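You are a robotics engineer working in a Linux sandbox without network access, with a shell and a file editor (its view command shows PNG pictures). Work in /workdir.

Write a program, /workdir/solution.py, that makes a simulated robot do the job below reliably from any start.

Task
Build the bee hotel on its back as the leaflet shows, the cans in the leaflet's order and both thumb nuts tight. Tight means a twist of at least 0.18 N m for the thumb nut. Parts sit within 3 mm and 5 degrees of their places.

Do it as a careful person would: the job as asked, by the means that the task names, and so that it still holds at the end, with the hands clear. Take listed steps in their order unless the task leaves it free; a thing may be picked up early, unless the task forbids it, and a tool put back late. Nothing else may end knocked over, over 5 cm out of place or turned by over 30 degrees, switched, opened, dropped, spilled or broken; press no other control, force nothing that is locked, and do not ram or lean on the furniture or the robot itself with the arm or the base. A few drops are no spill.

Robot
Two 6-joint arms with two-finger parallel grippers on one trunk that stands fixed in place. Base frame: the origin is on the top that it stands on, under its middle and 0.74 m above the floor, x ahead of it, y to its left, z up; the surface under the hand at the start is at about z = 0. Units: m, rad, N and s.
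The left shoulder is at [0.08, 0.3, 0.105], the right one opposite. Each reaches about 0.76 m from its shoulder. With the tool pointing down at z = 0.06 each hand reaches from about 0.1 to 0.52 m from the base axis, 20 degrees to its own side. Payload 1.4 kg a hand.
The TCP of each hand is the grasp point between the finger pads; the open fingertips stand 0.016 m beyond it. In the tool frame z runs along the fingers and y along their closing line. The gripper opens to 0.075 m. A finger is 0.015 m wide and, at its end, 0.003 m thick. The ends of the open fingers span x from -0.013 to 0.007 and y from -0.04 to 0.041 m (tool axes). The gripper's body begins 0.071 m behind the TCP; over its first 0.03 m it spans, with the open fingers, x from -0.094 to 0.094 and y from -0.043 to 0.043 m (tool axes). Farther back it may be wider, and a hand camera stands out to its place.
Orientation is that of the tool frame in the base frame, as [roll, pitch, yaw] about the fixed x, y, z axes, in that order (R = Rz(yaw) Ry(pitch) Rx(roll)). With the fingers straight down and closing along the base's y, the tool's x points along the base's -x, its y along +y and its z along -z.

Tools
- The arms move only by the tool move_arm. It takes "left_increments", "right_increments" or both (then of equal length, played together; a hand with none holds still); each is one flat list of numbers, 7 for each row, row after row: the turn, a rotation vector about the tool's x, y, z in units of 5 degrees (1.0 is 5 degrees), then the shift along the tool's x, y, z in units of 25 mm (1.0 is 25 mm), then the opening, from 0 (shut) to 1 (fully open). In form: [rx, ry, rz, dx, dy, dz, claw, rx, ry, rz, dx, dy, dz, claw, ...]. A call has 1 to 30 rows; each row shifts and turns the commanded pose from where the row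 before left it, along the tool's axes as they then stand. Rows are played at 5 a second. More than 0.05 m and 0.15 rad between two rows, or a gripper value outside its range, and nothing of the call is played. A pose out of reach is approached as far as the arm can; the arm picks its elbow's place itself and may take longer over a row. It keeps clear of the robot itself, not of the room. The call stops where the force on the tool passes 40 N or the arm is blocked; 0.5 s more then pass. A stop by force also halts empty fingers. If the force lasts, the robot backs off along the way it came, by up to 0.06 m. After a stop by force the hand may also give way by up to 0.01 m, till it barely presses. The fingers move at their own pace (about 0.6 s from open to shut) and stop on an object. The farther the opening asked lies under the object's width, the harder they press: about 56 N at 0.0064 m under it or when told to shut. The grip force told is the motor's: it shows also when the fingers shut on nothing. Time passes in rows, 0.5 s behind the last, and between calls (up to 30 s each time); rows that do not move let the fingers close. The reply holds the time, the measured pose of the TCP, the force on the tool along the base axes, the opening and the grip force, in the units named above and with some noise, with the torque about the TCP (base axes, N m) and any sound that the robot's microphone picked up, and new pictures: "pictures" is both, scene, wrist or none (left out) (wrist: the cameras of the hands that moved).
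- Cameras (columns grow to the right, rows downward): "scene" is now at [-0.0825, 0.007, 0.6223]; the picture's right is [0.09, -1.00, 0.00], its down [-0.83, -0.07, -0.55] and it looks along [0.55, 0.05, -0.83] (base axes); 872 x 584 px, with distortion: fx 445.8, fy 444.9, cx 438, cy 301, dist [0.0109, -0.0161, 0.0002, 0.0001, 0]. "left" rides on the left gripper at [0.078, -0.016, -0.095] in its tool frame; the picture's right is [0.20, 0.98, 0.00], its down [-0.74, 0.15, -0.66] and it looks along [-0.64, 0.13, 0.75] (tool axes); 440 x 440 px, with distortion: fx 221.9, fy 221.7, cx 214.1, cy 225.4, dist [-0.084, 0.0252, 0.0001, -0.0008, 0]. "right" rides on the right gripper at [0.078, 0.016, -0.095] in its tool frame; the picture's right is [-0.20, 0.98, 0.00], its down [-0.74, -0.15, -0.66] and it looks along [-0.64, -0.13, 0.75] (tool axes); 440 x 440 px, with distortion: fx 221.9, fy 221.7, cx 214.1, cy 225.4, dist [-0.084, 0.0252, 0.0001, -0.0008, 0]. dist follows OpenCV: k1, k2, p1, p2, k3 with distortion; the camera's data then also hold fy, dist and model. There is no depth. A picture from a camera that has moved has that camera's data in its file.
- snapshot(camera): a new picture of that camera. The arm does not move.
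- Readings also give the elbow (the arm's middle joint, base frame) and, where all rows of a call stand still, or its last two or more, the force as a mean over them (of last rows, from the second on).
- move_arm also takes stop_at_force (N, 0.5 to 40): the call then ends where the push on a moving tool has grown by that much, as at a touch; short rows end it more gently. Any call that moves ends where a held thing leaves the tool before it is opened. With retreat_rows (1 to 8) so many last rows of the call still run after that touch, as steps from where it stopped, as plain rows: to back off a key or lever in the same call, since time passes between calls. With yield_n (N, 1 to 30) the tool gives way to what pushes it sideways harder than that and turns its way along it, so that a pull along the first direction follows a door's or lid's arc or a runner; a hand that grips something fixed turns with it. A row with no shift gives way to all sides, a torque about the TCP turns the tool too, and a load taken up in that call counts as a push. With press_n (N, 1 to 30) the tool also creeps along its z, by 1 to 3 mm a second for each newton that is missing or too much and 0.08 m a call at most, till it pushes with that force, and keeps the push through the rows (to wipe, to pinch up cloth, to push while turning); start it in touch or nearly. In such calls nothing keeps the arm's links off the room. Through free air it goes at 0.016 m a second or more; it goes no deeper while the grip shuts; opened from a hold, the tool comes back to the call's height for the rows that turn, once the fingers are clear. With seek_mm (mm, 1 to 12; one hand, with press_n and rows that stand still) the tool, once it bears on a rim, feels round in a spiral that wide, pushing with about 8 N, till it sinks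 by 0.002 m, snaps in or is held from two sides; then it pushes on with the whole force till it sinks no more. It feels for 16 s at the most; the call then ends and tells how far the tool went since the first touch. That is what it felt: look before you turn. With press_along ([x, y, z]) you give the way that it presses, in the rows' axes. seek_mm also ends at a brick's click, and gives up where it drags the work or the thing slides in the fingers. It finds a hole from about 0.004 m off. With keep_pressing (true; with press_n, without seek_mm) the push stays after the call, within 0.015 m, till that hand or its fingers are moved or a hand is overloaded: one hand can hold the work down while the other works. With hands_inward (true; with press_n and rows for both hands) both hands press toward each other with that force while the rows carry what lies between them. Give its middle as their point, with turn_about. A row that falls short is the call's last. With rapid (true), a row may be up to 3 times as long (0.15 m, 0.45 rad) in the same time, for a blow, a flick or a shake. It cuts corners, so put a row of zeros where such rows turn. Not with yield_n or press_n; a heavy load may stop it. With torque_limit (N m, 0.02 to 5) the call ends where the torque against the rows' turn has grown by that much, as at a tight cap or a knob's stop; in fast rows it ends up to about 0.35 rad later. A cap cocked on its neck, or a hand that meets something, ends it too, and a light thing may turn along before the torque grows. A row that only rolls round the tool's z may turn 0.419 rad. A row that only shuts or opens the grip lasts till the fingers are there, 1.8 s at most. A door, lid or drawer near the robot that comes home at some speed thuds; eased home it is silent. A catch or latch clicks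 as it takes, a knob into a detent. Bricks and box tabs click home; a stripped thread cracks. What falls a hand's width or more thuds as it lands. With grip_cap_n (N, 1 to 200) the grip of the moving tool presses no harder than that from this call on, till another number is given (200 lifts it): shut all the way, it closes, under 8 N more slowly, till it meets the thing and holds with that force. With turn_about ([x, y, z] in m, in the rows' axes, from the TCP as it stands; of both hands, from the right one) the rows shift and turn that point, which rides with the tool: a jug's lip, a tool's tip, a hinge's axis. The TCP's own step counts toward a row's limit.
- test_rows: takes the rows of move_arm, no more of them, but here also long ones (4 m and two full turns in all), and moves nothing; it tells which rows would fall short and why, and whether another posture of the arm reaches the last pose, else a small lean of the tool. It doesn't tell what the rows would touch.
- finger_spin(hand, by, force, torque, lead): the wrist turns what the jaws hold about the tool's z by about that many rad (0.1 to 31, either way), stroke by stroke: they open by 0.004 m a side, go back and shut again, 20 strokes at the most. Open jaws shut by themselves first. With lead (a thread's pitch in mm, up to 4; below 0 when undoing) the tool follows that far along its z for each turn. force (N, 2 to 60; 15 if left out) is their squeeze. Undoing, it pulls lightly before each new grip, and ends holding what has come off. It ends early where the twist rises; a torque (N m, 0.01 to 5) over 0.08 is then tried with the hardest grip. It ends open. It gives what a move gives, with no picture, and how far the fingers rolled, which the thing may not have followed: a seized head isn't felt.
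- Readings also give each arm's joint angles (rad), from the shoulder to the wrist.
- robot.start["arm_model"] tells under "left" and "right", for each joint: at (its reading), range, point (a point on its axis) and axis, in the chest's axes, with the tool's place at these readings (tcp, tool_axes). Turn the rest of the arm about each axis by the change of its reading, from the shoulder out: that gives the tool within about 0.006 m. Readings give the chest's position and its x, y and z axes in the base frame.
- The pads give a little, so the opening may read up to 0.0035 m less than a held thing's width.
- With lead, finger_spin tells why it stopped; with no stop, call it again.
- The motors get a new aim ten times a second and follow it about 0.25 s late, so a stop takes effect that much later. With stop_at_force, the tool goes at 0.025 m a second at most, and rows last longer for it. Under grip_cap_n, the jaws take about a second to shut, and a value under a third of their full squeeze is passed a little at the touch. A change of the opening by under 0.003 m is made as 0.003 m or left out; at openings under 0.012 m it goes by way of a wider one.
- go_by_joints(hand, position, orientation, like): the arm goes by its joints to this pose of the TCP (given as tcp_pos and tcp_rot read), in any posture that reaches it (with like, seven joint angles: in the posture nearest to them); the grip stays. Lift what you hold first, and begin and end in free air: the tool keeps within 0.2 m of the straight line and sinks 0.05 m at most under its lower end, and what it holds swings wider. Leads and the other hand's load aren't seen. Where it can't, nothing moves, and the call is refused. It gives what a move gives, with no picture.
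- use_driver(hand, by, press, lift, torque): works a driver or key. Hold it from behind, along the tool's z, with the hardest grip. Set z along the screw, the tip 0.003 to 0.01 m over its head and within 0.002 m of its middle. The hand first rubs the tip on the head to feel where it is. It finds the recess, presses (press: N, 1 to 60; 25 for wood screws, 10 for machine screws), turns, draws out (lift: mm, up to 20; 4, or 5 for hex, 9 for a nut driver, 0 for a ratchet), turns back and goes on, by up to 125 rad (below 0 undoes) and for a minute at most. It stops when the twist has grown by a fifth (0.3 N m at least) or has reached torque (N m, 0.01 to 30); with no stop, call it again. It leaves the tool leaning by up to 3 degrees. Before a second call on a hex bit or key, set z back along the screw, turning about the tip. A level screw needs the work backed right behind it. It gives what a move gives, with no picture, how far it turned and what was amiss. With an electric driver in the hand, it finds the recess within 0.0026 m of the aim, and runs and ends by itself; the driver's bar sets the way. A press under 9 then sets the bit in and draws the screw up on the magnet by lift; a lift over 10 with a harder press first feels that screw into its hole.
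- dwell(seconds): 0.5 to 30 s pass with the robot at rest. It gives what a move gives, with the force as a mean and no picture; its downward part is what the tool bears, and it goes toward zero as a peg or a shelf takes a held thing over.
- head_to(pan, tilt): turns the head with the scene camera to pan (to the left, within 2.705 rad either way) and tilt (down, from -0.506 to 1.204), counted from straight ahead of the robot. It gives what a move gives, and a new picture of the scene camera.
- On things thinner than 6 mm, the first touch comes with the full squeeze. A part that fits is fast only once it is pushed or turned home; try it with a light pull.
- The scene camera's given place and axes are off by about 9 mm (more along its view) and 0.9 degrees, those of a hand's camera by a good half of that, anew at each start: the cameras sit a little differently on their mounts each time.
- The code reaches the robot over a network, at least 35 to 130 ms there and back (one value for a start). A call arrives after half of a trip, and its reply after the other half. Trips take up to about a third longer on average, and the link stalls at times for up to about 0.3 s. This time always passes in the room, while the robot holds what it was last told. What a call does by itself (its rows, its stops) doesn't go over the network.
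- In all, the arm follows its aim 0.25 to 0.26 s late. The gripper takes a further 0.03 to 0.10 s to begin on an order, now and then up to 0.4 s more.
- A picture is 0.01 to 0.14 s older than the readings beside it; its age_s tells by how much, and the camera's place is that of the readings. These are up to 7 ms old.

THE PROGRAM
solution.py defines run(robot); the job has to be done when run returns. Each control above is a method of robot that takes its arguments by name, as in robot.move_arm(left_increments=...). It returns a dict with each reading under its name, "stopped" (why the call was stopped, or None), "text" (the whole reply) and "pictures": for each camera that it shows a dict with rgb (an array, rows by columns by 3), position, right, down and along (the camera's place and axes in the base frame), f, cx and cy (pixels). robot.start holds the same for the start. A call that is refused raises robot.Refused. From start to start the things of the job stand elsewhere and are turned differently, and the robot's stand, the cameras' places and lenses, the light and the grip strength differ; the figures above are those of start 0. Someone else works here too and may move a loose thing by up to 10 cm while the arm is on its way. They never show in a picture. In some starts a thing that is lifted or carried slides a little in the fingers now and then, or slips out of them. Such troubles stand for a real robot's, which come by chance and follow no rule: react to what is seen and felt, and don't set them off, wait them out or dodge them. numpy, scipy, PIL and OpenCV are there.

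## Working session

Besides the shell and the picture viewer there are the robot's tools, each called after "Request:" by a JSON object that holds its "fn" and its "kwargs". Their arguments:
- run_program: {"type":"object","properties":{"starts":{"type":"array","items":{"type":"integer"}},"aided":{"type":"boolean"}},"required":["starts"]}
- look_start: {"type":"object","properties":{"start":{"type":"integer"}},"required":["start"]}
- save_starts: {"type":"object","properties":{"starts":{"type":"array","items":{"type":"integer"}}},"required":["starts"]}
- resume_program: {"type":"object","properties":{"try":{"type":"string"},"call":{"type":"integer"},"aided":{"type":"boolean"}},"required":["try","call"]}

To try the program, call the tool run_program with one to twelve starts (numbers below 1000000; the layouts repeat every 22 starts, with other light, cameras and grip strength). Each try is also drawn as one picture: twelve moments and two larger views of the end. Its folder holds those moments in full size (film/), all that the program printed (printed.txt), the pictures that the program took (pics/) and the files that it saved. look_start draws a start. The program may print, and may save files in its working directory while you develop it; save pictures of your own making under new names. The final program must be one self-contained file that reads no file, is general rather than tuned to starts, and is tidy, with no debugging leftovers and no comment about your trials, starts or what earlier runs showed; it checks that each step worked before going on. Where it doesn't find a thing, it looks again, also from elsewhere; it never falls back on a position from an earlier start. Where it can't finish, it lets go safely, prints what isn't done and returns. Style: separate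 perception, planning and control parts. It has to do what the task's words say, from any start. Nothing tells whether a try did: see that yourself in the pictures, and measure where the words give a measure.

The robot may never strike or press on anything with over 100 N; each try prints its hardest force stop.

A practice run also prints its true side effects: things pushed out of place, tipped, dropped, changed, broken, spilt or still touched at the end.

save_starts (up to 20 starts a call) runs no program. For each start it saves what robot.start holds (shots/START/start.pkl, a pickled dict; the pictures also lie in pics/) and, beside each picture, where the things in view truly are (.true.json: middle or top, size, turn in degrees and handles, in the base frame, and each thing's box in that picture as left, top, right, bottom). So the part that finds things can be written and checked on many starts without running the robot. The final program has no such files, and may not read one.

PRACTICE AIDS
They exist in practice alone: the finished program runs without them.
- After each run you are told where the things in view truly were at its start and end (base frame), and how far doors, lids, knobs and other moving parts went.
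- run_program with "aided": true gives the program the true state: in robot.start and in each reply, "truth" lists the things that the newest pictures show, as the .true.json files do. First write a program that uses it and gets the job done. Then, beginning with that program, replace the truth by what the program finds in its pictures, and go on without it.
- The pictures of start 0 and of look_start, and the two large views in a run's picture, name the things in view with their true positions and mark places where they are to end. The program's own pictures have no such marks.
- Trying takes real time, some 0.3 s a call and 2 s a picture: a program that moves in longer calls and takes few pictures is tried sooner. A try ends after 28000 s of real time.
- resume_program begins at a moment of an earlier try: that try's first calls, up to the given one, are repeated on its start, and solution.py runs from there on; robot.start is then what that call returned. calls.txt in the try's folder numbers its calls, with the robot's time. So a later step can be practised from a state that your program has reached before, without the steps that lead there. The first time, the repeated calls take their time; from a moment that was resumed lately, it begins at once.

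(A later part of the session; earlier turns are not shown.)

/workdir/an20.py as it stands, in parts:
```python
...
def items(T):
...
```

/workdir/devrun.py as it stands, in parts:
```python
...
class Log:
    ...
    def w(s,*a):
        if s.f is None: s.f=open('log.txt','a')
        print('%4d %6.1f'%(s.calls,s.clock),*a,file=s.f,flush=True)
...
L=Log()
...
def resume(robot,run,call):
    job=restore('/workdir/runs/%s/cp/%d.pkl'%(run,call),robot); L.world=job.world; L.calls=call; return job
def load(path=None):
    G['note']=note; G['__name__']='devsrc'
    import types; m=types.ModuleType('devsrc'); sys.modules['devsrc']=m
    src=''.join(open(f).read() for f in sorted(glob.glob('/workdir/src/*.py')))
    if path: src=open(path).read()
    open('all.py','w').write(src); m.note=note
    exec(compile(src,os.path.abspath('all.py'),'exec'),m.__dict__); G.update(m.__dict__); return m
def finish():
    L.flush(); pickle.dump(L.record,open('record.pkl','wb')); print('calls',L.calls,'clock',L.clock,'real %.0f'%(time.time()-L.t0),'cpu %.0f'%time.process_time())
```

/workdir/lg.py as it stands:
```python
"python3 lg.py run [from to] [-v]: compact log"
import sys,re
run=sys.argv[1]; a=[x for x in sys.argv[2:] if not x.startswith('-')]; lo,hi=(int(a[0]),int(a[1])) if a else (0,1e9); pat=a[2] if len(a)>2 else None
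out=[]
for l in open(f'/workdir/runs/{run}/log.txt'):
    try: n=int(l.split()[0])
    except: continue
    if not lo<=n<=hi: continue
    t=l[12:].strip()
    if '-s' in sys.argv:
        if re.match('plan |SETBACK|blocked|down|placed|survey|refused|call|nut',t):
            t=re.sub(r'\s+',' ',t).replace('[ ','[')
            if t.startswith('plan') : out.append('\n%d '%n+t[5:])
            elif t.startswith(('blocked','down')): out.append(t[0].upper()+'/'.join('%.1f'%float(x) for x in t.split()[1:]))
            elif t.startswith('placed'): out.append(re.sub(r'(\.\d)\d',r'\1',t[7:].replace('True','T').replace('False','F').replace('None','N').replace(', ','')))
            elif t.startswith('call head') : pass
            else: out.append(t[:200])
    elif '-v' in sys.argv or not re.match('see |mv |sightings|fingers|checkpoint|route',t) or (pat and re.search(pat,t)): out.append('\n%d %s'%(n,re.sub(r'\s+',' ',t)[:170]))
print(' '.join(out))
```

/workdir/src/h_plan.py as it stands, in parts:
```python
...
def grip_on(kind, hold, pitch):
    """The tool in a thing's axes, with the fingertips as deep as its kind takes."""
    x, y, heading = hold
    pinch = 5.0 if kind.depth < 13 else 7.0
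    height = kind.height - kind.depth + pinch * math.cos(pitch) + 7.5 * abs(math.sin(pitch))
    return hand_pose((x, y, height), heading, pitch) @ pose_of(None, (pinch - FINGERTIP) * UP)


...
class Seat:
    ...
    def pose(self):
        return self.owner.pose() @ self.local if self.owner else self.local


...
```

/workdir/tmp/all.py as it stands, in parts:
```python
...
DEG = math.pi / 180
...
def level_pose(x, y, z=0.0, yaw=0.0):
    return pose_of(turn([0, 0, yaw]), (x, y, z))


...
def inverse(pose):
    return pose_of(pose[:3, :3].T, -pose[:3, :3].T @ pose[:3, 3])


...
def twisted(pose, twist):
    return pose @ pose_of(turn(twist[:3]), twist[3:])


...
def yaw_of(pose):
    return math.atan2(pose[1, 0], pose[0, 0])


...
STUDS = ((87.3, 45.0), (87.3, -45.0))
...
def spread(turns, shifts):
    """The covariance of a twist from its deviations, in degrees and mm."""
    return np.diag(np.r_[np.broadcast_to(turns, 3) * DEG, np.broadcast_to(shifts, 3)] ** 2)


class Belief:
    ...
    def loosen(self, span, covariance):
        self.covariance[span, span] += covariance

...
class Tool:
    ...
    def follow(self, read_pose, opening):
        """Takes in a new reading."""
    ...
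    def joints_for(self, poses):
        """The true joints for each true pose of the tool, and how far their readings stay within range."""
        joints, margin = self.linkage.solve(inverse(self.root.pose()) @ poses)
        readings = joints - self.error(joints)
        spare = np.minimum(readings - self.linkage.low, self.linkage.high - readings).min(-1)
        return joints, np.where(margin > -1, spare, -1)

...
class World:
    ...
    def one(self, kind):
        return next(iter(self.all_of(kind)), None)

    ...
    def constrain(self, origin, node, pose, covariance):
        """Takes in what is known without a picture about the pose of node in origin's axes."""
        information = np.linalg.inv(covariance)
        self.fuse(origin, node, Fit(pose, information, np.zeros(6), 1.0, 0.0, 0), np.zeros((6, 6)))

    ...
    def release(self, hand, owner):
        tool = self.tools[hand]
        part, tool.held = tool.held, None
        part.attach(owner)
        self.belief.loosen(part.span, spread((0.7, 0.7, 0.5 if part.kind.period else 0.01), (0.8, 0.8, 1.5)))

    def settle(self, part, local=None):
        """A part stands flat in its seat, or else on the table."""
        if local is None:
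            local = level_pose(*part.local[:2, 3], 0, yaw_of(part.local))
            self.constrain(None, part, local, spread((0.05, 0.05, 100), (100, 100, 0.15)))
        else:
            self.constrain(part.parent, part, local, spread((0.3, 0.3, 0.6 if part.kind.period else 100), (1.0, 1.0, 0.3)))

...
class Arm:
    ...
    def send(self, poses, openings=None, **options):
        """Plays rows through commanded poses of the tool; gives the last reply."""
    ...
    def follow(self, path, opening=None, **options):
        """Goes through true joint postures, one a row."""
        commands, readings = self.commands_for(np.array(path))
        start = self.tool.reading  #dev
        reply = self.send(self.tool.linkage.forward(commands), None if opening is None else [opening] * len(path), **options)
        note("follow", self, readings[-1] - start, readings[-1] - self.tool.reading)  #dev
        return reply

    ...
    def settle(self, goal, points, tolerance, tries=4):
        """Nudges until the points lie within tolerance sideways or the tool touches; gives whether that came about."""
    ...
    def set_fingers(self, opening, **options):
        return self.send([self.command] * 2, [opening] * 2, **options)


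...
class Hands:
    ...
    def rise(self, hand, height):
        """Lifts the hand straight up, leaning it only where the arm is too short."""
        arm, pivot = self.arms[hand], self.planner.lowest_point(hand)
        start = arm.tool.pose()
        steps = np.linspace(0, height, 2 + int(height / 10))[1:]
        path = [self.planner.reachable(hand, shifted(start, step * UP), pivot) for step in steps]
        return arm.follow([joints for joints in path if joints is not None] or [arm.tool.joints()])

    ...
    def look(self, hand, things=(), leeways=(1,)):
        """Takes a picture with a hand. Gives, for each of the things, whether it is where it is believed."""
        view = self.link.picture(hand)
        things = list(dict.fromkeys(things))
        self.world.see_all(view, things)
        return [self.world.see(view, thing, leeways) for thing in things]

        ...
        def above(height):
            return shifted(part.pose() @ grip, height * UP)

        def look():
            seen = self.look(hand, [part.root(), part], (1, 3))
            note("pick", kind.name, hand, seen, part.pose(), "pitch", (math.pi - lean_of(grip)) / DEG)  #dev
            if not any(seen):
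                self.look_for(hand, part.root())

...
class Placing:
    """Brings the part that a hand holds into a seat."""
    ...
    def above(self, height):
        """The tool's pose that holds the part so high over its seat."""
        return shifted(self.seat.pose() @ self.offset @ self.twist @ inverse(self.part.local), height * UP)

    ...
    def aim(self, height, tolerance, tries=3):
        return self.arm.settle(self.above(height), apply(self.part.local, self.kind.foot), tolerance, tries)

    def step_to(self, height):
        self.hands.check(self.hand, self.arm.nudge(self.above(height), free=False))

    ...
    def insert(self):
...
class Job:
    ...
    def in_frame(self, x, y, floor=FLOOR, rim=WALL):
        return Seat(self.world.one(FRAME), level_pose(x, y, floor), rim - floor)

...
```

View /workdir/tmp/a.png

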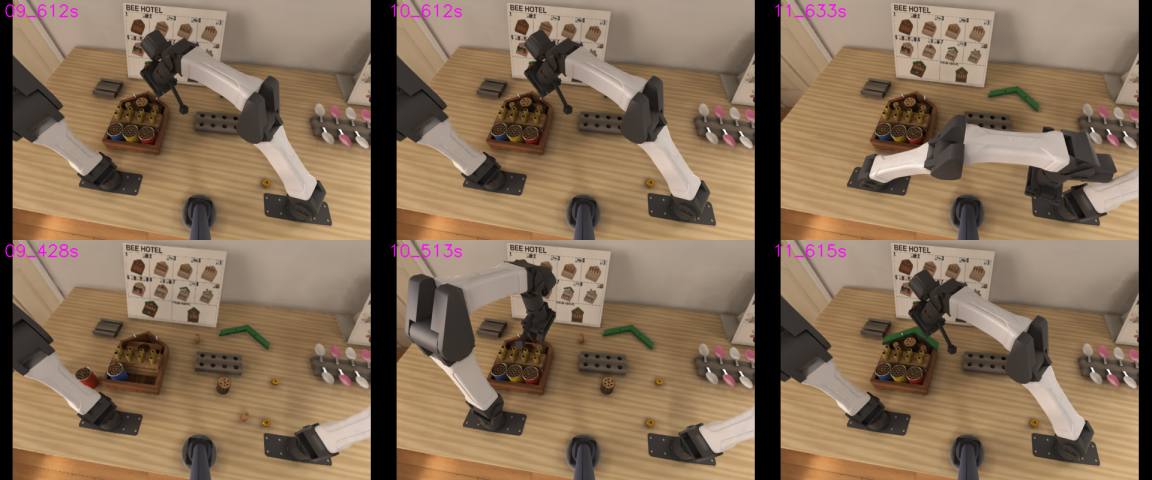

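```bash
cd /workdir && python3 lg.py 016_start6 481 526 "mv|see right roof" | cut -c1-190 | head -90; paste <(sed -n 488,500p runs/016_start6/calls.txt) <(sed -n 488,500p runs/017_start6/calls.txt)
```

```text
481 plan roof right 4.11 direct 
482 mv l d [-73.25 -10.28 -2.74 13.47 0.59 6.28] err [ 0.15 0.27 0.17 -0.03 0.02 0.14] bias [-0.01 -0.09 -0.04 0.04 -0.02 0.01] F [0.2, -0.8, -1.7] 
484 mv r d [ 70.18 18.3 8.4 -56.85 -22.18 -32.66] err [ 0.01 -0.38 0.11 -0.32 0.03 -0.2 ] bias [0. 0. 0. 0. 0. 0.] F [-0.9, 0.2, 2.0] 
485 see right roof 0.86 s7 n168 [-0.12 -0.35 0.22 | -2.2 -4.5 1.2] 
485 pick roof right [True] (519.1 -146.9 -0.1 y-12.2 l0.0) pitch 35.00 
486 mv r d [-0.73 -0.17 4. -4.6 -0.07 -0.87] err [-0.09 -0.2 -0.06 -0.32 -0.1 0.01] bias [-0.01 -0.02 -0.01 -0.03 -0.01 0. ] F [1.4, -1.6, 0.1] 
486 settle 1.94 -1.52 
487 mv r d [-0.1 -0.19 -0.13 -0.33 -0.1 0.12] err [-0.02 -0.05 -0.04 -0.3 -0.17 0.09] bias [-0.01 -0.02 -0.01 -0.05 -0.02 0.01] F [-0.8, 0.7, -0.5] 
487 settle 1.51 -1.10 
488 see right roof 0.83 s6 n163 [-0.12 0.09 0.16 | -0.4 0.5 -1.1] 
488 pick roof right [True] (519.1 -146.8 -0.1 y-12.2 l0.0) pitch 35.00 
489 mv r d [ 0.21 1.3 1.77 -3.16 -0.1 -0.04] err [-0.06 -0.37 0.4 -0.24 -0.05 -0.04] bias [-0.01 -0.02 -0.01 -0.05 -0.02 0.01] F [-0.5, 0.0, 1.6] 
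490 mv r d [ 0.07 -0.11 0.88 -1.09 -0.09 0.04] err [ 0.06 0. 0.22 -0.38 -0.12 -0.07] bias [-0. -0.02 0.01 -0.11 -0.03 0. ] F [1.2, -0.7, 0.9] 
490 settle 0.57 0.35 
491 width 25.10 
492 mv r d [-0.01 -1.21 -1.8 3.02 0.03 -0. ] err [ 0.14 -0.33 0.31 -0.29 0.08 -0.01] bias [-0. -0.02 0.01 -0.11 -0.03 0. ] F [-0.2, 0.7, -2.7] 
493 see right roof 0.75 s1 n127 [-0.08 0.02 0.21 | 0.1 0.1 -0.3] 
493 held [True] (-17.0 -75.6 20.5 y-125.2 l145.1) 
493 place roof (386.9 264.0 55.3 y0.3 l0.2) clear 20.80 
494 mv r d [ 51.99 31.76 -69.82 31.33 21.33 34.21] err [-0.01 0.63 -2.23 0.89 -0.07 0.23] bias [-0. -0.02 0.01 -0.11 -0.03 0. ] F [-2.5, -3.2, -1.4] 
495 see right roof 0.73 s1 n127 [-0.06 0.01 -0.02 | -0.3 -0.1 -0.0] 
496 mv r d [-0.34 -0.51 1.17 -1.65 -0.43 0.41] err [-0.04 0.15 -0.6 0.01 0.01 0.21] bias [-0.01 -0.01 -0.19 -0.1 -0.03 0.02] F [0.9, 2.1, 0.5] 
496 settle 2.74 -2.77 
497 mv r d [-0.1 0.26 -0.66 0.07 0.1 0.2 ] err [-0.03 0.23 -0.48 0.08 -0.17 0.17] bias [-0.01 0.01 -0.29 -0.09 -0.04 0.03] F [-2.9, -4.3, -2.6] 
497 settle 1.80 -1.87 
498 mv r d [-0.03 0.23 -0.48 0.1 0.01 0.17] err [-0.01 -0.04 0.02 0.28 0.16 0.2 ] bias [-0.01 0.01 -0.28 -0.06 -0.02 0.04] F [1.1, 0.8, -1.1] 
498 settle 0.91 0.23 
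499 see right roof 0.73 s1 n127 [-0.03 -0.01 -0.01 | -0.2 -0.0 0.0] 
500 mv r d [ 0.05 -1. 3.18 -2.05 -0.12 0.21] err [-0.02 -0.5 0.83 -0.87 0.05 0.12] bias [-0.01 -0.12 0.15 -0.49 -0.02 0.05] F [1.8, 3.2, 0.4] 
500 settle 1.49 -2.08 
501 mv r d [ 0.01 -0.5 0.83 -0.88 0.19 0.12] err [-0.04 0.27 -0.54 0.12 -0.05 0. ] bias [-0.01 -0.09 -0.01 -0.46 -0.02 0.05] F [-0.6, -0.3, -0.8] 
501 settle 1.31 -0.65 
502 mv r d [ 0.01 0.38 -0.6 0.22 0.07 0. ] err [ 0.05 0.3 -0.52 0.28 0.21 0.04] bias [-0.01 -0.06 -0.15 -0.41 -0. 0.05] F [0.8, 0.3, 0.1] 
502 settle 0.95 -0.29 
503 see right roof 0.74 s0 n127 [-0.00 -0.02 -0.00 | -0.1 -0.0 0.0] 
504 mv r d [ 0.03 0.31 -0.49 0.25 0.08 -0.09] err [-0.06 -0.29 0.3 -0.13 -0.01 -0.08] bias [-0.01 -0.08 -0.12 -0.4 -0.01 0.04] F [-1.5, -2.9, -2.1] 
504 settle 0.34 -1.42 
505 mv r d [ 0.04 -1.07 3.42 -2.62 0.09 -0.06] err [ 0. 0.21 0.44 0.28 0.04 -0.13] bias [-0.01 -0.08 -0.12 -0.4 -0.01 0.04] F [1.1, 1.7, -0.1] 
506 see right roof 0.72 s0 n127 [0.05 -0.05 0.00 | -0.1 0.0 0.1] 
506 enter 2.85 7.98 
506 blocked 0.14 3.48 
507 mv r d [-0.03 0.82 -3.18 2.52 0.02 -0.03] err [ 0.1 0.27 -0.3 0.6 0.04 -0.04] bias [-0.01 -0.08 -0.12 -0.4 -0.01 0.04] F [-2.8, -3.8, -2.2] 
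508 see right roof 0.75 s0 n127 [-0.02 0.00 -0.01 | -0.1 -0.0 0.0] 
509 mv r d [ 0.09 0.55 0.12 0.94 -0.21 -0.16] err [-0.1 -0.34 0.72 -0.1 -0.06 -0.05] bias [-0.02 -0.11 0.2 -0.39 -0.01 0.04] F [-0.6, 0.5, -0.1] 
509 settle 1.96 0.71 
510 mv r d [ 0.06 -0.46 0.72 -0.19 -0.13 -0.06] err [ 0.04 -0.1 -0.72 0.32 -0.19 -0.05] bias [-0.01 -0.12 -0.12 -0.34 -0.02 0.03] F [2.3, 2.9, -0.2] 
510 settle 1.39 -5.50 
511 mv r d [ 0.04 -0.1 -0.79 0.42 -0.13 -0.05] err [ 0.05 -0.09 0.37 -0.06 -0.08 -0.06] bias [-0.01 -0.12 -0.07 -0.33 -0.03 0.02] F [-0.4, -0.6, -1.5] 
511 settle 1.27 1.54 
512 see right roof 0.72 s0 n127 [-0.00 -0.02 -0.00 | -0.1 -0.0 0.0] 
513 mv r d [ 0.04 -0.06 0.39 -0.17 -0.16 -0.05] err [ 0.01 0. -0.17 0.21 -0.17 -0.08] bias [-0.01 -0.11 -0.08 -0.29 -0.04 0.02] F [1.4, 2.0, 0.2] 
513 settle 0.85 -0.58 
514 mv r d [ 0.02 0.01 -0.23 0.32 -0.16 -0.08] err [ 0.03 0.06 -0.42 0.46 -0.15 -0.07] bias [-0.01 -0.1 -0.15 -0.18 -0.05 0.01] F [1.2, 0.1, -0.3] 
514 settle 0.84 -0.98 
515 mv r d [ 0.03 0.17 -0.42 0.46 -0.15 -0.07] err [ 0.04 -0.07 0.18 -0.18 -0.02 -0.08] bias [-0. -0.1 -0.13 -0.19 -0.05 0. ] F [0.2, 0.5, -0.6] 
515 settle 0.49 -0.04 
516 mv r d [ 0.05 -0.87 3.34 -2.69 -0.01 -0.07] err [-0. 0.17 -0.24 -0.04 -0.24 -0.06] bias [-0. -0.1 -0.13 -0.19 -0.05 0. ] F [2.1, 2.9, 1.4] 
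517 see right roof 0.73 s0 n127 [0.01 0.00 0.00 | -0.0 -0.0 -0.0] 
517 enter 1.23 -0.28 
518 mv r d [ 0. -0.28 1.97 -1.9 -0.03 -0. ] err [ 0.07 0.04 0.58 -0.7 0.09 0.02] bias [-0. -0.1 -0.13 -0.19 -0.05 0. ] F [0.9, 1.6, -0.4] 
518 enter 0.87 2.92 
519 mv r d [ 0.05 -0.38 3.61 -3.28 0.03 -0. ] err [ 0.04 -0.07 0.4 -0.49 0.06 0.03] bias [-0. -0.1 -0.13 -0.19 -0.05 0. ] F [2.4, 4.5, 0.4] 
519 enter 0.72 1.02 
520 mv r d [ 0.06 -0.14 0.97 -1. 0.06 0.1 ] err [ 0.05 0.55 -0.5 0.19 -0. 0.06] bias [-0. -0.1 -0.13 -0.19 -0.05 0. ] F [1.5, 3.0, 1.4] 
521 mv r d [ 0.07 0.59 0.19 -0.43 0.08 0.07] err [ 0.02 0.56 -0.07 0.04 0.13 0.08] bias [-0. -0.1 -0.13 -0.19 -0.05 0. ] F [-2.0, -3.1, 0.8] 
522 mv r d [ 0.03 0.5 0.6 -0.57 0.09 0.09] err [ 0.05 0.59 0.39 -0.34 0. 0.07] bias [-0. -0.1 -0.13 -0.19 -0.05 0. ] F [1.1, 1.0, 7.8] 
522 down -1.00 0.73 
523 mv r d [-0. 0.02 -0.14 0.19 0.09 -0.01] err [ 0.07 -0.13 0.55 -0.76 0.01 -0.01] bias [-0. -0.1 -0.13 -0.19 -0.05 0. ] F [-1.8, -4.3, -1.1] 
525 mv r d [ -0.12 2.09 -10.41 8.52 0.02 -0.03] err [-0.02 0.56 -1.01 1.05 -0.02 -0.03] bias [-0. -0.1 -0.13 -0.19 -0.05 0. ] F [-2.6, -3.7, -1.7] 
526 see right roof 0.75 s5 n144 [-0.71 0.14 0.15 | -0.9 -0.2 -3.0] 
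526 placed [True, True] [-0.2 -0.27 0.22 -0.35 0.29 0.43]
488 581.7 s snapshot	488 581.7 s snapshot
489 582.8 s move_arm	489 582.8 s move_arm
490 583.6 s go_by_joints	490 583.6 s go_by_joints
491 584.8 s move_arm	491 584.8 s move_arm
492 585.8 s move_arm	492 585.8 s move_arm
493 585.9 s snapshot	493 585.9 s snapshot
494 591.7 s move_arm	494 587.7 s move_arm
495 591.8 s snapshot	495 587.8 s snapshot
496 592.9 s go_by_joints	496 589.5 s go_by_joints
497 593.8 s go_by_joints	497 590.4 s go_by_joints
498 594.6 s go_by_joints	498 591.2 s go_by_joints
499 594.7 s snapshot	499 591.3 s snapshot
500 595.8 s go_by_joints	500 592.4 s go_by_joints
```

```bash
cd /workdir && cat > solution.py <<'E'
import sys; sys.path.insert(0,'/workdir')
import devrun, traceback, pickle
from devrun import note,L,ps,np
def run(robot):
    m=devrun.load()
    try:
        job=devrun.resume(robot,'018_start6',574); H=job.hands; w=job.world; hand='left'
        w.things.remove(w.one(m.ROOF))
        seat=job.in_frame(*m.STUDS[1],m.WALL+m.ROOF_THICKNESS,m.STUD_TOP)
        P=m.Placing(H,hand,seat)
        def where(): return (m.inverse(seat.pose())@P.part.pose())[:3,3]
        P.look(); print('start',where(),P.arm.tool.opening)
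        for i in range(14):
            P.offset=m.level_pose(*(H.dice.normal(size=2)*0.5*(i>3)))
            P.aim(9.5,0.5,3); a=where()
            for h in (6.5,3.5,1,-2):
                P.step_to(h)
                if P.arm.touching: break
            b=where(); f=L.last[hand+'_contact_force']
            print(a,b,f)
            if i%4==0: P.look(); print('  seen',where())
            P.step_to(11)
    except Exception: print(traceback.format_exc(-2,False)[-500:])
    devrun.finish()
E
```

```text
(no output)
```

Request:
{"fn": "resume_program", "kwargs": {"try": "018_start6", "call": 574}}

```text
start 6: the program ran to its end; ended at 741 s after 84 calls; force stops 0; side effects: bh nut1 is still touched; picture: runs/019_start6/film.png
truly, at the start (base frame, m): bee hotel frame middle [0.298, 0.262, 0.039], turned -90.0 degrees; divider board middle [0.427, 0.468, 0.031], turned -93.0 degrees; divider board middle [0.479, 0.466, 0.031], turned -93.0 degrees; cane block middle [0.326, 0.489, 0.031], turned -95.0 degrees; bamboo cane middle [0.312, 0.027, 0.042], turned -88.0 degrees; bamboo cane middle [0.354, 0.029, 0.042], turned -88.0 degrees; bamboo cane middle [0.314, -0.017, 0.042], turned -88.0 degrees; bamboo cane middle [0.356, -0.015, 0.042], turned -88.0 degrees; bamboo cane middle [0.316, -0.061, 0.042], turned -88.0 degrees; bamboo cane middle [0.358, -0.059, 0.042], turned -88.0 degrees; bamboo cane middle [0.318, -0.105, 0.042], turned -88.0 degrees; bamboo cane middle [0.36, -0.103, 0.042], turned -88.0 degrees; nesting can middle [0.099, 0.096, 0.036], turned -177.0 degrees; nesting can middle [0.195, 0.607, 0.036], turned -20.0 degrees; nesting can middle [0.183, 0.423, 0.036], turned -116.0 degrees; drilled log middle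 [0.231, -0.06, 0.027], turned -122.0 degrees
truly, at the end (base frame, m): bee hotel frame middle [0.299, 0.262, 0.039], turned -89.0 degrees; divider board middle [0.31, 0.263, 0.033], turned 91.0 degrees; divider board middle [0.244, 0.262, 0.033], turned -90.0 degrees; cane block middle [0.276, 0.262, 0.041], turned 90.0 degrees; bamboo cane middle [0.289, 0.242, 0.068], turned -30.0 degrees; bamboo cane middle [0.289, 0.199, 0.068], turned -75.0 degrees; bamboo cane middle [0.29, 0.325, 0.068], turned -30.0 degrees; bamboo cane middle [0.263, 0.325, 0.068], turned -45.0 degrees; bamboo cane middle [0.289, 0.283, 0.068], turned -30.0 degrees; bamboo cane middle [0.261, 0.282, 0.068], turned -30.0 degrees; bamboo cane middle [0.262, 0.199, 0.068], turned -31.0 degrees; bamboo cane middle [0.262, 0.241, 0.068], turned -46.0 degrees; nesting can middle [0.212, 0.316, 0.046], turned 34.0 degrees; nesting can middle [0.213, 0.261, 0.046], turned -139.0 degrees; nesting can middle [0.213, 0.207, 0.046], turned 65.0 degrees; drilled log middle [0.344, 0.263, 0.053], turned -77.0 degrees
start [-0.27  0.15 11.41] 24.400000000000002
[-0.14 -0.08  9.57] [ 0.79 -0.3   5.75] [0.8, -0.4, 4.0]
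  seen [-0.   -0.01  5.74]
[-0.34 -0.03  9.  ] [ 0.15 -0.05  5.7 ] [0.8, -1.3, 4.4]
[-0.83  0.24  9.15] [0.11 0.14 5.67] [0.0, 1.2, 4.3]
[-0.18  0.1   9.82] [ 0.75 -0.06  5.79] [2.1, 0.5, 6.7]
[ 0.15 -1.14  9.55] [-0.46 -1.07  7.38] [0.4, -0.5, 4.9]
  seen [-0.85 -1.09  7.7 ]
[0.62 0.42 8.92] [0.63 0.35 5.36] [2.1, -0.9, 6.5]
[ 0.92 -0.28  9.48] [ 1.91 -0.56  7.34] [1.5, 0.3, 6.9]
[ 0.98 -0.35  9.47] [ 1.02 -0.38  5.34] [2.9, 0.2, 4.8]
[-0.13  0.31  9.37] [0.19 0.23 5.33] [1.4, -0.7, 7.1]
  seen [0.17 0.36 5.61]
[ 0.7   0.65 10.32] [0.33 0.74 6.1 ] [3.1, -1.0, 6.5]
[ 0.5  -0.18 10.19] [ 1.85 -0.37  7.68] [2.6, -0.6, 4.6]
[-0.35 -0.43  8.69] [-0.27 -0.24  5.47] [0.9, 0.2, 5.3]
[-0.74  0.1   8.78] [-0.38  0.04  5.49] [3.1, -1.1, 5.1]
  seen [-0.42  0.05  5.49]
[-0.76  0.71  9.31] [-1.14  0.82  7.49] [1.7, -1.0, 4.2]
calls 658 clock 740.6 real 129 cpu 1
```

```bash
cd /workdir && cat > solution.py <<'E'
import sys; sys.path.insert(0,'/workdir')
import devrun, traceback, pickle
from devrun import note,L,ps,np
def run(robot):
    m=devrun.load(); DEG=m.DEG
    try:
        job=devrun.resume(robot,'018_start6',574); H=job.hands; w=job.world; hand='left'
        w.things.remove(w.one(m.ROOF))
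        seat=job.in_frame(*m.STUDS[1],m.WALL+m.ROOF_THICKNESS,m.STUD_TOP)
        P=m.Placing(H,hand,seat); arm=P.arm; tool=arm.tool; nut=P.part
        print(tool.linkage.low,tool.linkage.high,tool.reading)
        def where(): return (m.inverse(seat.pose())@nut.pose())[:3,3]
        def tz(): return float(np.array(L.last[hand+'_torque'])@tool.pose()[:3,2])
        def st(t): print(t,where(),L.last[hand+'_contact_force'],'%.2f'%tz(),'roll %.0f'%(tool.reading[5]/DEG),L.last['stopped'])
        for i in range(4):
            P.look(); P.aim(9.5,0.5,3)
            for h in (6.5,3.5,1):
                P.step_to(h)
                if arm.touching: break
            st('down')
            if where()[2]<6.5: break
            P.step_to(11)
        for by in (15,30,45):
            t0=P.twist; path=[]
            for a in np.linspace(0,by,2+by//7)[1:]:
                P.twist=t0@m.level_pose(0,0,0,-a*DEG); path.append(P.above(2))
            arm.follow(tool.joints_for(np.array(path))[0]); st('turned %d'%by)
            P.step_to(11); st('pull'); P.step_to(7); P.step_to(2); st('back')
    except Exception: print(traceback.format_exc(-2,False)[-500:])
    devrun.finish()
E
```

```text
(no output)
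```

Request:
{"fn": "resume_program", "kwargs": {"try": "018_start6", "call": 574}}

```text
start 6: the program ran to its end; ended at 690 s after 17 calls; force stops 0; side effects: bh nut1 is still touched; picture: runs/020_start6/film.png
truly, at the start (base frame, m): bee hotel frame middle [0.298, 0.262, 0.039], turned -90.0 degrees; divider board middle [0.427, 0.468, 0.031], turned -93.0 degrees; divider board middle [0.479, 0.466, 0.031], turned -93.0 degrees; cane block middle [0.326, 0.489, 0.031], turned -95.0 degrees; bamboo cane middle [0.312, 0.027, 0.042], turned -88.0 degrees; bamboo cane middle [0.354, 0.029, 0.042], turned -88.0 degrees; bamboo cane middle [0.314, -0.017, 0.042], turned -88.0 degrees; bamboo cane middle [0.356, -0.015, 0.042], turned -88.0 degrees; bamboo cane middle [0.316, -0.061, 0.042], turned -88.0 degrees; bamboo cane middle [0.358, -0.059, 0.042], turned -88.0 degrees; bamboo cane middle [0.318, -0.105, 0.042], turned -88.0 degrees; bamboo cane middle [0.36, -0.103, 0.042], turned -88.0 degrees; nesting can middle [0.099, 0.096, 0.036], turned -177.0 degrees; nesting can middle [0.195, 0.607, 0.036], turned -20.0 degrees; nesting can middle [0.183, 0.423, 0.036], turned -116.0 degrees; drilled log middle [0.231, -0.06, 0.027], turned -122.0 degrees
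truly, at the end (base frame, m): bee hotel frame middle [0.298, 0.263, 0.039], turned -90.0 degrees; divider board middle [0.309, 0.264, 0.033], turned 90.0 degrees; divider board middle [0.243, 0.263, 0.033], turned -90.0 degrees; cane block middle [0.275, 0.262, 0.041], turned 90.0 degrees; bamboo cane middle [0.288, 0.242, 0.068], turned -30.0 degrees; bamboo cane middle [0.289, 0.2, 0.068], turned -75.0 degrees; bamboo cane middle [0.289, 0.325, 0.068], turned -30.0 degrees; bamboo cane middle [0.262, 0.325, 0.068], turned -45.0 degrees; bamboo cane middle [0.288, 0.284, 0.068], turned -30.0 degrees; bamboo cane middle [0.261, 0.283, 0.068], turned -30.0 degrees; bamboo cane middle [0.261, 0.2, 0.068], turned -30.0 degrees; bamboo cane middle [0.261, 0.241, 0.068], turned -45.0 degrees; nesting can middle [0.211, 0.317, 0.046], turned 34.0 degrees; nesting can middle [0.211, 0.263, 0.046], turned -139.0 degrees; nesting can middle [0.212, 0.208, 0.046], turned 64.0 degrees; drilled log middle [0.344, 0.263, 0.053], turned -77.0 degrees
[-2.58 -1.54  0.03 -1.54  0.03 -2.06] [3.02 2.06 3.05 1.54 3.11 2.06] [0.24 0.41 1.43 1.29 1.55 0.02]
down [-0.12  0.2   5.66] [1.2, -0.1, 4.7] 0.02 roll 1 None
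turned 15 [0.04 0.11 5.84] [0.5, 1.5, 1.5] -0.03 roll -12 None
pull [-0.84  0.06  6.46] [-2.6, 0.8, -4.0] -0.02 roll -12 None
back [ 0.23 -0.26  5.72] [3.1, -0.6, 3.6] 0.01 roll -12 None
turned 30 [0.22 0.07 5.85] [0.1, 0.1, 0.9] -0.04 roll -39 None
pull [-0.57  0.2   6.17] [-2.5, 0.6, -4.3] 0.00 roll -39 None
back [ 0.16 -0.17  5.59] [3.4, 0.0, 2.8] -0.00 roll -39 None
turned 45 [0.56 0.14 5.83] [2.8, 0.1, 4.6] -0.08 roll -81 None
pull [-0.03  0.39  6.19] [-3.3, 2.8, -4.1] 0.02 roll -81 None
back [ 0.47 -0.14  5.69] [2.5, 0.1, 3.9] 0.03 roll -81 None
calls 591 clock 689.7 real 35 cpu 1
```

```bash
cd /workdir && cat > solution.py <<'E'
import sys; sys.path.insert(0,'/workdir')
import devrun, traceback, pickle
from devrun import note,L,ps,np
def run(robot):
    m=devrun.load(); DEG=m.DEG
    try:
        job=devrun.resume(robot,'018_start6',574); H=job.hands; w=job.world; hand='left'
        w.things.remove(w.one(m.ROOF))
        seat=job.in_frame(*m.STUDS[1],m.WALL+m.ROOF_THICKNESS,m.STUD_TOP)
        P=m.Placing(H,hand,seat); arm=P.arm; tool=arm.tool; nut=P.part; frame=w.one(m.FRAME)
        def where(): return (m.inverse(seat.pose())@nut.pose())[:3,3]
        def tz(): return float(np.array(L.last[hand+'_torque'])@tool.pose()[:3,2])
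        def st(t): print(t,where(),L.last[hand+'_contact_force'],'%.2f'%tz(),'roll %.0f'%(tool.reading[5]/DEG),L.last[hand+'_gripper_force'],L.last[hand+'_gripper_width'],L.last['stopped'],L.last['clock'])
        for i in range(4):
            P.look(); P.aim(9.5,0.5,3)
            for h in (6.5,3.5,1):
                P.step_to(h)
                if arm.touching: break
            st('down')
            if where()[2]<6.5: break
            P.step_to(11)
        t0=P.twist; path=[]
        for a in np.linspace(0,40,7)[1:]:
            P.twist=t0@m.level_pose(0,0,0,-a*DEG); path.append(P.above(2))
        arm.follow(tool.joints_for(np.array(path))[0]); st('turned')
        arm.set_fingers(35); w.release(hand,frame)
        loc=m.level_pose(*m.STUDS[1],nut.local[2,3],m.yaw_of(nut.local)); w.constrain(frame,nut,loc,m.spread((.1,.1,100),(.1,.1,100)))
        grip=m.grip_on(m.NUT,(0,0,0),0.0); head=np.arctan2(*(seat.pose()[:3,3]-tool.linkage.base)[1::-1])
        def pose(a): return m.level_pose(*nut.pose()[:3,3],head+a)@grip
        def path(a,b): return list(tool.joints_for(np.array([pose(x) for x in np.linspace(a,b,2+int(abs(a-b)/0.13))[1:]]))[0])
        a0,a1=100*DEG,-100*DEG
        arm.follow(path(-40*DEG,a0))
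        for k in range(14):
            H.look(hand,[frame,nut]); arm.settle(pose(a0),np.array([[0,0,10.]]),1.0,2)
            arm.send([arm.command]*5,[0]*5,grip_cap_n=8)
            arm.follow(path(a0,a1)); st('stroke %d'%k); t=tz()
            nut.local[2,3]-=(a0-a1)/2/np.pi; w.belief.loosen(nut.span,m.spread(.01,(.01,.01,.4)))
            if abs(t)>0.13: break
            arm.set_fingers(35); arm.follow(path(a1,a0))
        arm.set_fingers(35); arm.follow(path(a1,0.5)); H.look(hand,[frame,nut]); arm.settle(pose(.5),np.array([[0,0,10.]]),1.0,2)
        arm.send([arm.command]*3,[0]*3,grip_cap_n=200); st('hard')
        for i in range(25):
            arm.send([m.twisted(arm.command,np.r_[0,0,1*DEG,0,0,0])]); print('%.1f %.2f'%(tool.reading[5]/DEG,tz()),end='; ')
            if abs(tz())>0.4: break
        arm.set_fingers(35); H.rise(hand,30); H.look(hand,[frame,nut]); st('end')
    except Exception: print(traceback.format_exc(-2,False)[-500:])
    devrun.finish()
E
```

```text
(no output)
```

Request:
{"fn": "resume_program", "kwargs": {"try": "018_start6", "call": 574}}

```text
start 6: the program ran to its end; ended at 911 s after 107 calls; force stops 0; side effects: none; picture: runs/021_start6/film.png
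truly, at the start (base frame, m): bee hotel frame middle [0.298, 0.262, 0.039], turned -90.0 degrees; divider board middle [0.427, 0.468, 0.031], turned -93.0 degrees; divider board middle [0.479, 0.466, 0.031], turned -93.0 degrees; cane block middle [0.326, 0.489, 0.031], turned -95.0 degrees; bamboo cane middle [0.312, 0.027, 0.042], turned -88.0 degrees; bamboo cane middle [0.354, 0.029, 0.042], turned -88.0 degrees; bamboo cane middle [0.314, -0.017, 0.042], turned -88.0 degrees; bamboo cane middle [0.356, -0.015, 0.042], turned -88.0 degrees; bamboo cane middle [0.316, -0.061, 0.042], turned -88.0 degrees; bamboo cane middle [0.358, -0.059, 0.042], turned -88.0 degrees; bamboo cane middle [0.318, -0.105, 0.042], turned -88.0 degrees; bamboo cane middle [0.36, -0.103, 0.042], turned -88.0 degrees; nesting can middle [0.099, 0.096, 0.036], turned -177.0 degrees; nesting can middle [0.195, 0.607, 0.036], turned -20.0 degrees; nesting can middle [0.183, 0.423, 0.036], turned -116.0 degrees; drilled log middle [0.231, -0.06, 0.027], turned -122.0 degrees
truly, at the end (base frame, m): bee hotel frame middle [0.298, 0.263, 0.039], turned -90.0 degrees; divider board middle [0.309, 0.264, 0.033], turned 90.0 degrees; divider board middle [0.243, 0.263, 0.033], turned -90.0 degrees; cane block middle [0.276, 0.262, 0.041], turned 90.0 degrees; bamboo cane middle [0.288, 0.242, 0.068], turned -30.0 degrees; bamboo cane middle [0.289, 0.2, 0.068], turned -75.0 degrees; bamboo cane middle [0.29, 0.325, 0.068], turned -30.0 degrees; bamboo cane middle [0.263, 0.325, 0.068], turned -45.0 degrees; bamboo cane middle [0.288, 0.284, 0.068], turned -30.0 degrees; bamboo cane middle [0.261, 0.283, 0.068], turned -30.0 degrees; bamboo cane middle [0.262, 0.2, 0.068], turned -30.0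 degrees; bamboo cane middle [0.262, 0.241, 0.068], turned -45.0 degrees; nesting can middle [0.211, 0.317, 0.046], turned 34.0 degrees; nesting can middle [0.211, 0.263, 0.046], turned -139.0 degrees; nesting can middle [0.212, 0.208, 0.046], turned 64.0 degrees; drilled log middle [0.344, 0.263, 0.053], turned -77.0 degrees
down [-0.06  0.21  5.69] [1.0, -0.2, 4.7] 0.02 roll 1 51.3 0.0244 None 677.3
turned [0.28 0.18 5.71] [2.2, -0.4, 2.1] -0.00 roll -34 51.3 0.0244 None 679.1
stroke 0 [ 0.01 -0.02  6.38] [1.5, 0.4, 0.8] -0.10 roll -90 10.3 0.0248 None 694.6
stroke 1 [ 0.01 -0.03  5.91] [0.8, -0.7, -0.3] -0.05 roll -90 10.9 0.0254 None 712.9
stroke 2 [ 0.02 -0.05  5.34] [1.0, -0.6, 0.4] -0.05 roll -90 7.4 0.0248 None 730.6
stroke 3 [ 0.03 -0.06  4.78] [0.8, -0.8, 1.4] -0.04 roll -90 11.4 0.0251 None 748.0
stroke 4 [ 0.04 -0.08  4.3 ] [2.6, -0.1, 1.4] -0.00 roll -90 10.2 0.0254 None 765.3
stroke 5 [ 0.05 -0.09  3.7 ] [3.5, -1.2, 0.4] -0.05 roll -90 7.2 0.0248 None 782.8
stroke 6 [ 0.06 -0.1   3.25] [0.6, 0.3, -0.9] -0.00 roll -90 11.1 0.0254 None 800.1
stroke 7 [ 0.07 -0.11  2.69] [1.5, -0.1, 0.6] -0.01 roll -90 8.8 0.0251 None 817.1
stroke 8 [ 0.07 -0.12  2.04] [0.2, 0.8, 0.4] -0.05 roll -90 9.6 0.0251 None 834.1
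stroke 9 [ 0.08 -0.14  1.6 ] [0.8, -0.7, -0.2] -0.02 roll -90 11.5 0.0254 None 851.3
stroke 10 [ 0.08 -0.15  1.05] [-0.3, -0.3, -0.7] -0.12 roll -90 9.5 0.0257 None 869.0
stroke 11 [ 0.08 -0.16  0.55] [2.0, -0.3, 1.4] -0.13 roll -90 8.4 0.0254 None 886.0
hard [ 0.08 -0.15 -0.34] [-1.3, 0.6, -0.5] -0.02 roll 27 50.9 0.0248 None 893.9
27.4 -0.08; 27.2 -0.18; 26.7 -0.18; 26.0 -0.21; 25.0 -0.20; 24.3 -0.22; 23.5 -0.23; 22.7 -0.28; 21.8 -0.24; 20.9 -0.24; 20.0 -0.23; 19.2 -0.25; 18.5 -0.26; 17.4 -0.25; 16.4 -0.27; 15.6 -0.27; 14.7 -0.27; 14.2 -0.42; e 45, in run
    arm.set_fingers(35); H.rise(hand,30); H.look(hand,[frame,nut]); st('end')
                                                                    ~~^^^^^^^
  File "solution.py", line 13, in st
    def st(t): print(t,where(),L.last[hand+'_contact_force'],'%.2f'%tz(),'roll %.0f'%(tool.reading[5]/DEG),L.last[hand+'_gripper_force'],L.last[hand+'_gripper_width'],L.last['stopped'],L.last['clock'])
                               ~~~~~~^^^^^^^^^^^^^^^^^^^^^^^
KeyError: 'left_contact_force'

calls 681 clock 911.2 real 288 cpu 4
```

```bash
cd /workdir && grep -n "grip_cap_n': 200" runs/021_start6/log.txt | cut -c1-200; cat > solution.py <<'E'
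import numpy as np
def run(robot):
    def step(d,n=1):
        r=robot.move_arm(left_increments=[0,0,d/5,0,0,0,0]*n+[0,0,0,0,0,0,0]*3)
        print('%.1f %.2f'%(np.degrees(r['left_joint angles'][-1]),r['left_torque'][2]),[v for k,v in r.items() if 'sound' in k or 'heard' in k] or '',end='; ')
        return r
    for i in range(8): r=step(1.5)
    print([k for k in r if 'right' not in k])
    for i in range(22): r=step(1)
    print('\nback')
    for i in range(16): r=step(-1.5)
    robot.snapshot(camera='scene')
E
```

```text
147: 660  893.9   call move_arm {'left_increments': 3, 'grip_cap_n': 200} {} [-1.3, 0.6, -0.5] [0.07, 0.0, 0.02] 0.0248
```

Request:
{"fn": "resume_program", "kwargs": {"try": "021_start6", "call": 660}}

```text
start 6: the program ran to its end; ended at 959 s after 47 calls; force stops 0; side effects: bh nut1 is still touched; picture: runs/022_start6/film.png
truly, at the start (base frame, m): bee hotel frame middle [0.298, 0.262, 0.039], turned -90.0 degrees; divider board middle [0.427, 0.468, 0.031], turned -93.0 degrees; divider board middle [0.479, 0.466, 0.031], turned -93.0 degrees; cane block middle [0.326, 0.489, 0.031], turned -95.0 degrees; bamboo cane middle [0.312, 0.027, 0.042], turned -88.0 degrees; bamboo cane middle [0.354, 0.029, 0.042], turned -88.0 degrees; bamboo cane middle [0.314, -0.017, 0.042], turned -88.0 degrees; bamboo cane middle [0.356, -0.015, 0.042], turned -88.0 degrees; bamboo cane middle [0.316, -0.061, 0.042], turned -88.0 degrees; bamboo cane middle [0.358, -0.059, 0.042], turned -88.0 degrees; bamboo cane middle [0.318, -0.105, 0.042], turned -88.0 degrees; bamboo cane middle [0.36, -0.103, 0.042], turned -88.0 degrees; nesting can middle [0.099, 0.096, 0.036], turned -177.0 degrees; nesting can middle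 [0.195, 0.607, 0.036], turned -20.0 degrees; nesting can middle [0.183, 0.423, 0.036], turned -116.0 degrees; drilled log middle [0.231, -0.06, 0.027], turned -122.0 degrees
truly, at the end (base frame, m): bee hotel frame middle [0.298, 0.263, 0.039], turned -90.0 degrees; divider board middle [0.309, 0.264, 0.033], turned 90.0 degrees; divider board middle [0.243, 0.263, 0.033], turned -90.0 degrees; cane block middle [0.276, 0.263, 0.041], turned 90.0 degrees; bamboo cane middle [0.288, 0.242, 0.068], turned -30.0 degrees; bamboo cane middle [0.289, 0.2, 0.068], turned -75.0 degrees; bamboo cane middle [0.29, 0.325, 0.068], turned -30.0 degrees; bamboo cane middle [0.263, 0.326, 0.068], turned -45.0 degrees; bamboo cane middle [0.289, 0.284, 0.068], turned -30.0 degrees; bamboo cane middle [0.261, 0.283, 0.068], turned -30.0 degrees; bamboo cane middle [0.262, 0.2, 0.068], turned -30.0 degrees; bamboo cane middle [0.262, 0.241, 0.068], turned -45.0 degrees; nesting can middle [0.211, 0.317, 0.046], turned 34.0 degrees; nesting can middle [0.211, 0.263, 0.046], turned -139.0 degrees; nesting can middle [0.212, 0.208, 0.046], turned 64.0 degrees; drilled log middle [0.344, 0.263, 0.053], turned -77.0 degrees
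27.3 0.12 ; 26.7 0.21 ; 25.5 0.21 ; 24.1 0.20 ; 22.8 0.26 ; 21.8 0.24 ; 20.4 0.25 ; 19.3 0.26 ; ['stopped', 'text', 'clock', 'left_tcp_pos', 'left_tcp_rot', 'left_contact_force', 'left_mean force', 'left_torque', 'left_gripper_width', 'left_gripper_force', 'left_joint angles', 'left_elbow', "left joints allow a turn about the tool's z of", 'chest position', 'chest axes', 'head pan, tilt', 'pictures']
18.2 0.27 ; 17.3 0.25 ; 16.6 0.26 ; 15.6 0.27 ; 14.8 0.22 ; 13.9 0.27 ; 13.8 0.37 ; 13.3 0.48 ; 12.7 0.52 ; 12.0 0.53 ; 10.9 0.49 ; 9.9 0.49 ; 8.8 0.43 ; 7.9 0.39 ; 7.0 0.37 ; 5.7 0.35 ; 4.8 0.31 ; 3.3 0.27 ; 2.5 0.25 ; 1.3 0.22 ; 0.6 0.18 ; -0.7 0.18 ; 
back
-0.7 -0.02 ; -0.5 -0.17 ; -0.4 -0.22 ; 0.6 -0.28 ; 1.8 -0.29 ; 3.1 -0.27 ; 4.5 -0.28 ; 6.1 -0.27 ; 7.1 -0.30 ; 8.5 -0.22 ; 10.0 -0.21 ; 11.6 -0.19 ; 13.0 -0.18 ; 14.6 -0.17 ; 15.9 -0.13 ; 17.2 -0.12 ;
```

```bash
cd /workdir && cat > solution.py <<'E'
import numpy as np
def run(robot):
    keys=set(robot.start)
    def step(d,n=1):
        r=robot.move_arm(left_increments=[0,0,d/5,0,0,0,0]*n)
        print('%.1f %.2f %.1f'%(np.degrees(r['left_joint angles'][-1]),r['left_torque'][2],1000*r['left_gripper_width']),[(k,v) for k,v in r.items() if k not in keys and 'mean' not in k] or '',end='; ')
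        return r
    for i in range(42): r=step(2)
    robot.snapshot(camera='left')
E
```

```text
(no output)
```

Request:
{"fn": "resume_program", "kwargs": {"try": "021_start6", "call": 660}}

```text
start 6: the program ran to its end; ended at 929 s after 43 calls; force stops 0; side effects: bh nut1 is still touched; picture: runs/023_start6/film.png
truly, at the start (base frame, m): bee hotel frame middle [0.298, 0.262, 0.039], turned -90.0 degrees; divider board middle [0.427, 0.468, 0.031], turned -93.0 degrees; divider board middle [0.479, 0.466, 0.031], turned -93.0 degrees; cane block middle [0.326, 0.489, 0.031], turned -95.0 degrees; bamboo cane middle [0.312, 0.027, 0.042], turned -88.0 degrees; bamboo cane middle [0.354, 0.029, 0.042], turned -88.0 degrees; bamboo cane middle [0.314, -0.017, 0.042], turned -88.0 degrees; bamboo cane middle [0.356, -0.015, 0.042], turned -88.0 degrees; bamboo cane middle [0.316, -0.061, 0.042], turned -88.0 degrees; bamboo cane middle [0.358, -0.059, 0.042], turned -88.0 degrees; bamboo cane middle [0.318, -0.105, 0.042], turned -88.0 degrees; bamboo cane middle [0.36, -0.103, 0.042], turned -88.0 degrees; nesting can middle [0.099, 0.096, 0.036], turned -177.0 degrees; nesting can middle [0.195, 0.607, 0.036], turned -20.0 degrees; nesting can middle [0.183, 0.423, 0.036], turned -116.0 degrees; drilled log middle [0.231, -0.06, 0.027], turned -122.0 degrees
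truly, at the end (base frame, m): bee hotel frame middle [0.298, 0.263, 0.039], turned -90.0 degrees; divider board middle [0.309, 0.264, 0.033], turned 90.0 degrees; divider board middle [0.243, 0.263, 0.033], turned -90.0 degrees; cane block middle [0.276, 0.263, 0.041], turned 90.0 degrees; bamboo cane middle [0.288, 0.242, 0.068], turned -30.0 degrees; bamboo cane middle [0.289, 0.2, 0.068], turned -75.0 degrees; bamboo cane middle [0.29, 0.325, 0.068], turned -30.0 degrees; bamboo cane middle [0.263, 0.326, 0.068], turned -45.0 degrees; bamboo cane middle [0.289, 0.284, 0.068], turned -30.0 degrees; bamboo cane middle [0.261, 0.283, 0.068], turned -30.0 degrees; bamboo cane middle [0.262, 0.2, 0.068], turned -30.0 degrees; bamboo cane middle [0.262, 0.242, 0.068], turned -46.0 degrees; nesting can middle [0.211, 0.317, 0.046], turned 34.0 degrees; nesting can middle [0.211, 0.263, 0.046], turned -139.0 degrees; nesting can middle [0.212, 0.208, 0.046], turned 64.0 degrees; drilled log middle [0.344, 0.263, 0.053], turned -77.0 degrees
27.2 0.14 24.8 ; 25.9 0.24 24.8 ; 24.2 0.25 24.8 ; 22.5 0.23 24.8 ; 21.0 0.23 24.8 ; 19.2 0.28 24.8 ; 17.7 0.28 24.8 ; 15.9 0.28 24.8 ; 14.4 0.44 24.8 ; 13.6 0.50 24.8 ; 11.8 0.51 24.8 ; 10.0 0.49 24.8 ; 7.8 0.43 24.8 ; 5.5 0.37 24.8 ; 3.7 0.33 24.8 ; 1.6 0.22 24.8 ; -0.4 0.22 24.4 ; -2.0 0.26 24.4 ; -3.7 0.28 24.1 ; -5.1 0.40 24.1 ; -6.0 0.50 24.1 ; -7.2 0.52 24.1 ; -8.6 0.68 24.4 ; -10.3 0.64 24.4 ; -12.3 0.58 24.8 ; -14.4 0.55 24.8 ; -16.4 0.48 24.8 ; -18.7 0.42 24.8 ; -20.8 0.32 24.8 ; -23.0 0.33 24.8 ; -24.7 0.28 24.8 ; -27.4 0.23 24.4 ; -28.7 0.29 24.1 ; -30.0 0.30 24.1 ; -31.6 0.43 24.1 ; -32.8 0.48 24.1 ; -34.1 0.60 24.1 ; -35.5 0.60 24.1 ; -37.4 0.63 24.4 ; -39.4 0.58 24.4 ; -41.5 0.51 24.4 ; -44.8 0.12 24.1 ;
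```

```bash
cd /workdir && grep -h SETBACK runs/01[2-6]*/log.txt | cut -c13- | sort | uniq -c | sort -rn | cut -c1-200; grep -H "'stopped'" runs/01[2-6]*/log.txt | cut -c1-230 | head -20; grep -c " held " runs/01[2-6]*/log.txt | tr '\n' ' '; cat offplan.py
```

```text
     21 SETBACK the frame has moved
     12 SETBACK the cork does not go in
     11 SETBACK the fingers have missed the cane
      5 SETBACK the fingers do not get down beside the red can
      4 SETBACK the cane does not sit right
      2 SETBACK the divider does not sit right
      1 SETBACK the divider does not go in with this grip
      1 SETBACK the divider does not go in
runs/012_start0/log.txt:0 runs/012_start2/log.txt:0 runs/013_start0/log.txt:0 runs/013_start1/log.txt:0 runs/013_start10/log.txt:0 runs/013_start2/log.txt:0 runs/013_start3/log.txt:0 runs/013_start4/log.txt:0 runs/013_start5/log.txt:0 runs/013_start6/log.txt:0 runs/013_start7/log.txt:0 runs/013_start8/log.txt:0 runs/013_start9/log.txt:0 runs/014_start1/log.txt:13 runs/014_start6/log.txt:11 runs/014_start7/log.txt:9 runs/015_start1/log.txt:18 runs/015_start6/log.txt:15 runs/015_start7/log.txt:13 runs/016_start6/log.txt:4 "offline: plan the whole job from the first checkpoint of runs"
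import sys,glob,os,time; sys.path.insert(0,'/workdir'); os.chdir('/workdir/tmp')
import devrun; from devrun import np
m=devrun.load()
for run in sys.argv[1:]:
    cps=sorted(glob.glob('/workdir/runs/%s/cp/*.pkl'%run),key=lambda f:int(os.path.basename(f)[:-4]))
    old=devrun.restore(cps[0]); w=old.world; job=object.__new__(m.Job); job.world=w; job.planner=m.Planner(w); job.colours=old.colours
    if w.missing(): print(run,'missing'); continue
    out=[]; t=time.time()
    for kind,seats in job.steps():
        s=kind.name[:5]+':'
        for _ in range(20):
            op=[x for x in seats if not x.part]
            if not op: break
            try: mv=job.planner.next_move([p for p in w.all_of(kind) if not p.fitted],op)
            except m.Setback: 
                s+=' FAIL'; mv=m.Move('x',np.eye(4),99,[p for p in w.all_of(kind) if not p.fitted][0],op[0])
            s+=' %s%.0f/%d%s'%(mv.hand[0],mv.cost,round(180-np.degrees(m.lean_of(mv.grip))),'' if mv.seat.owner else '*')
            mv.part.parent,mv.part.local=mv.seat.owner,mv.seat.local
            if mv.seat.owner: mv.seat.part=mv.part; mv.part.fitted=True
        out.append(s)
    print(run,' | '.join(out),'t%.0f'%(time.time()-t))
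```

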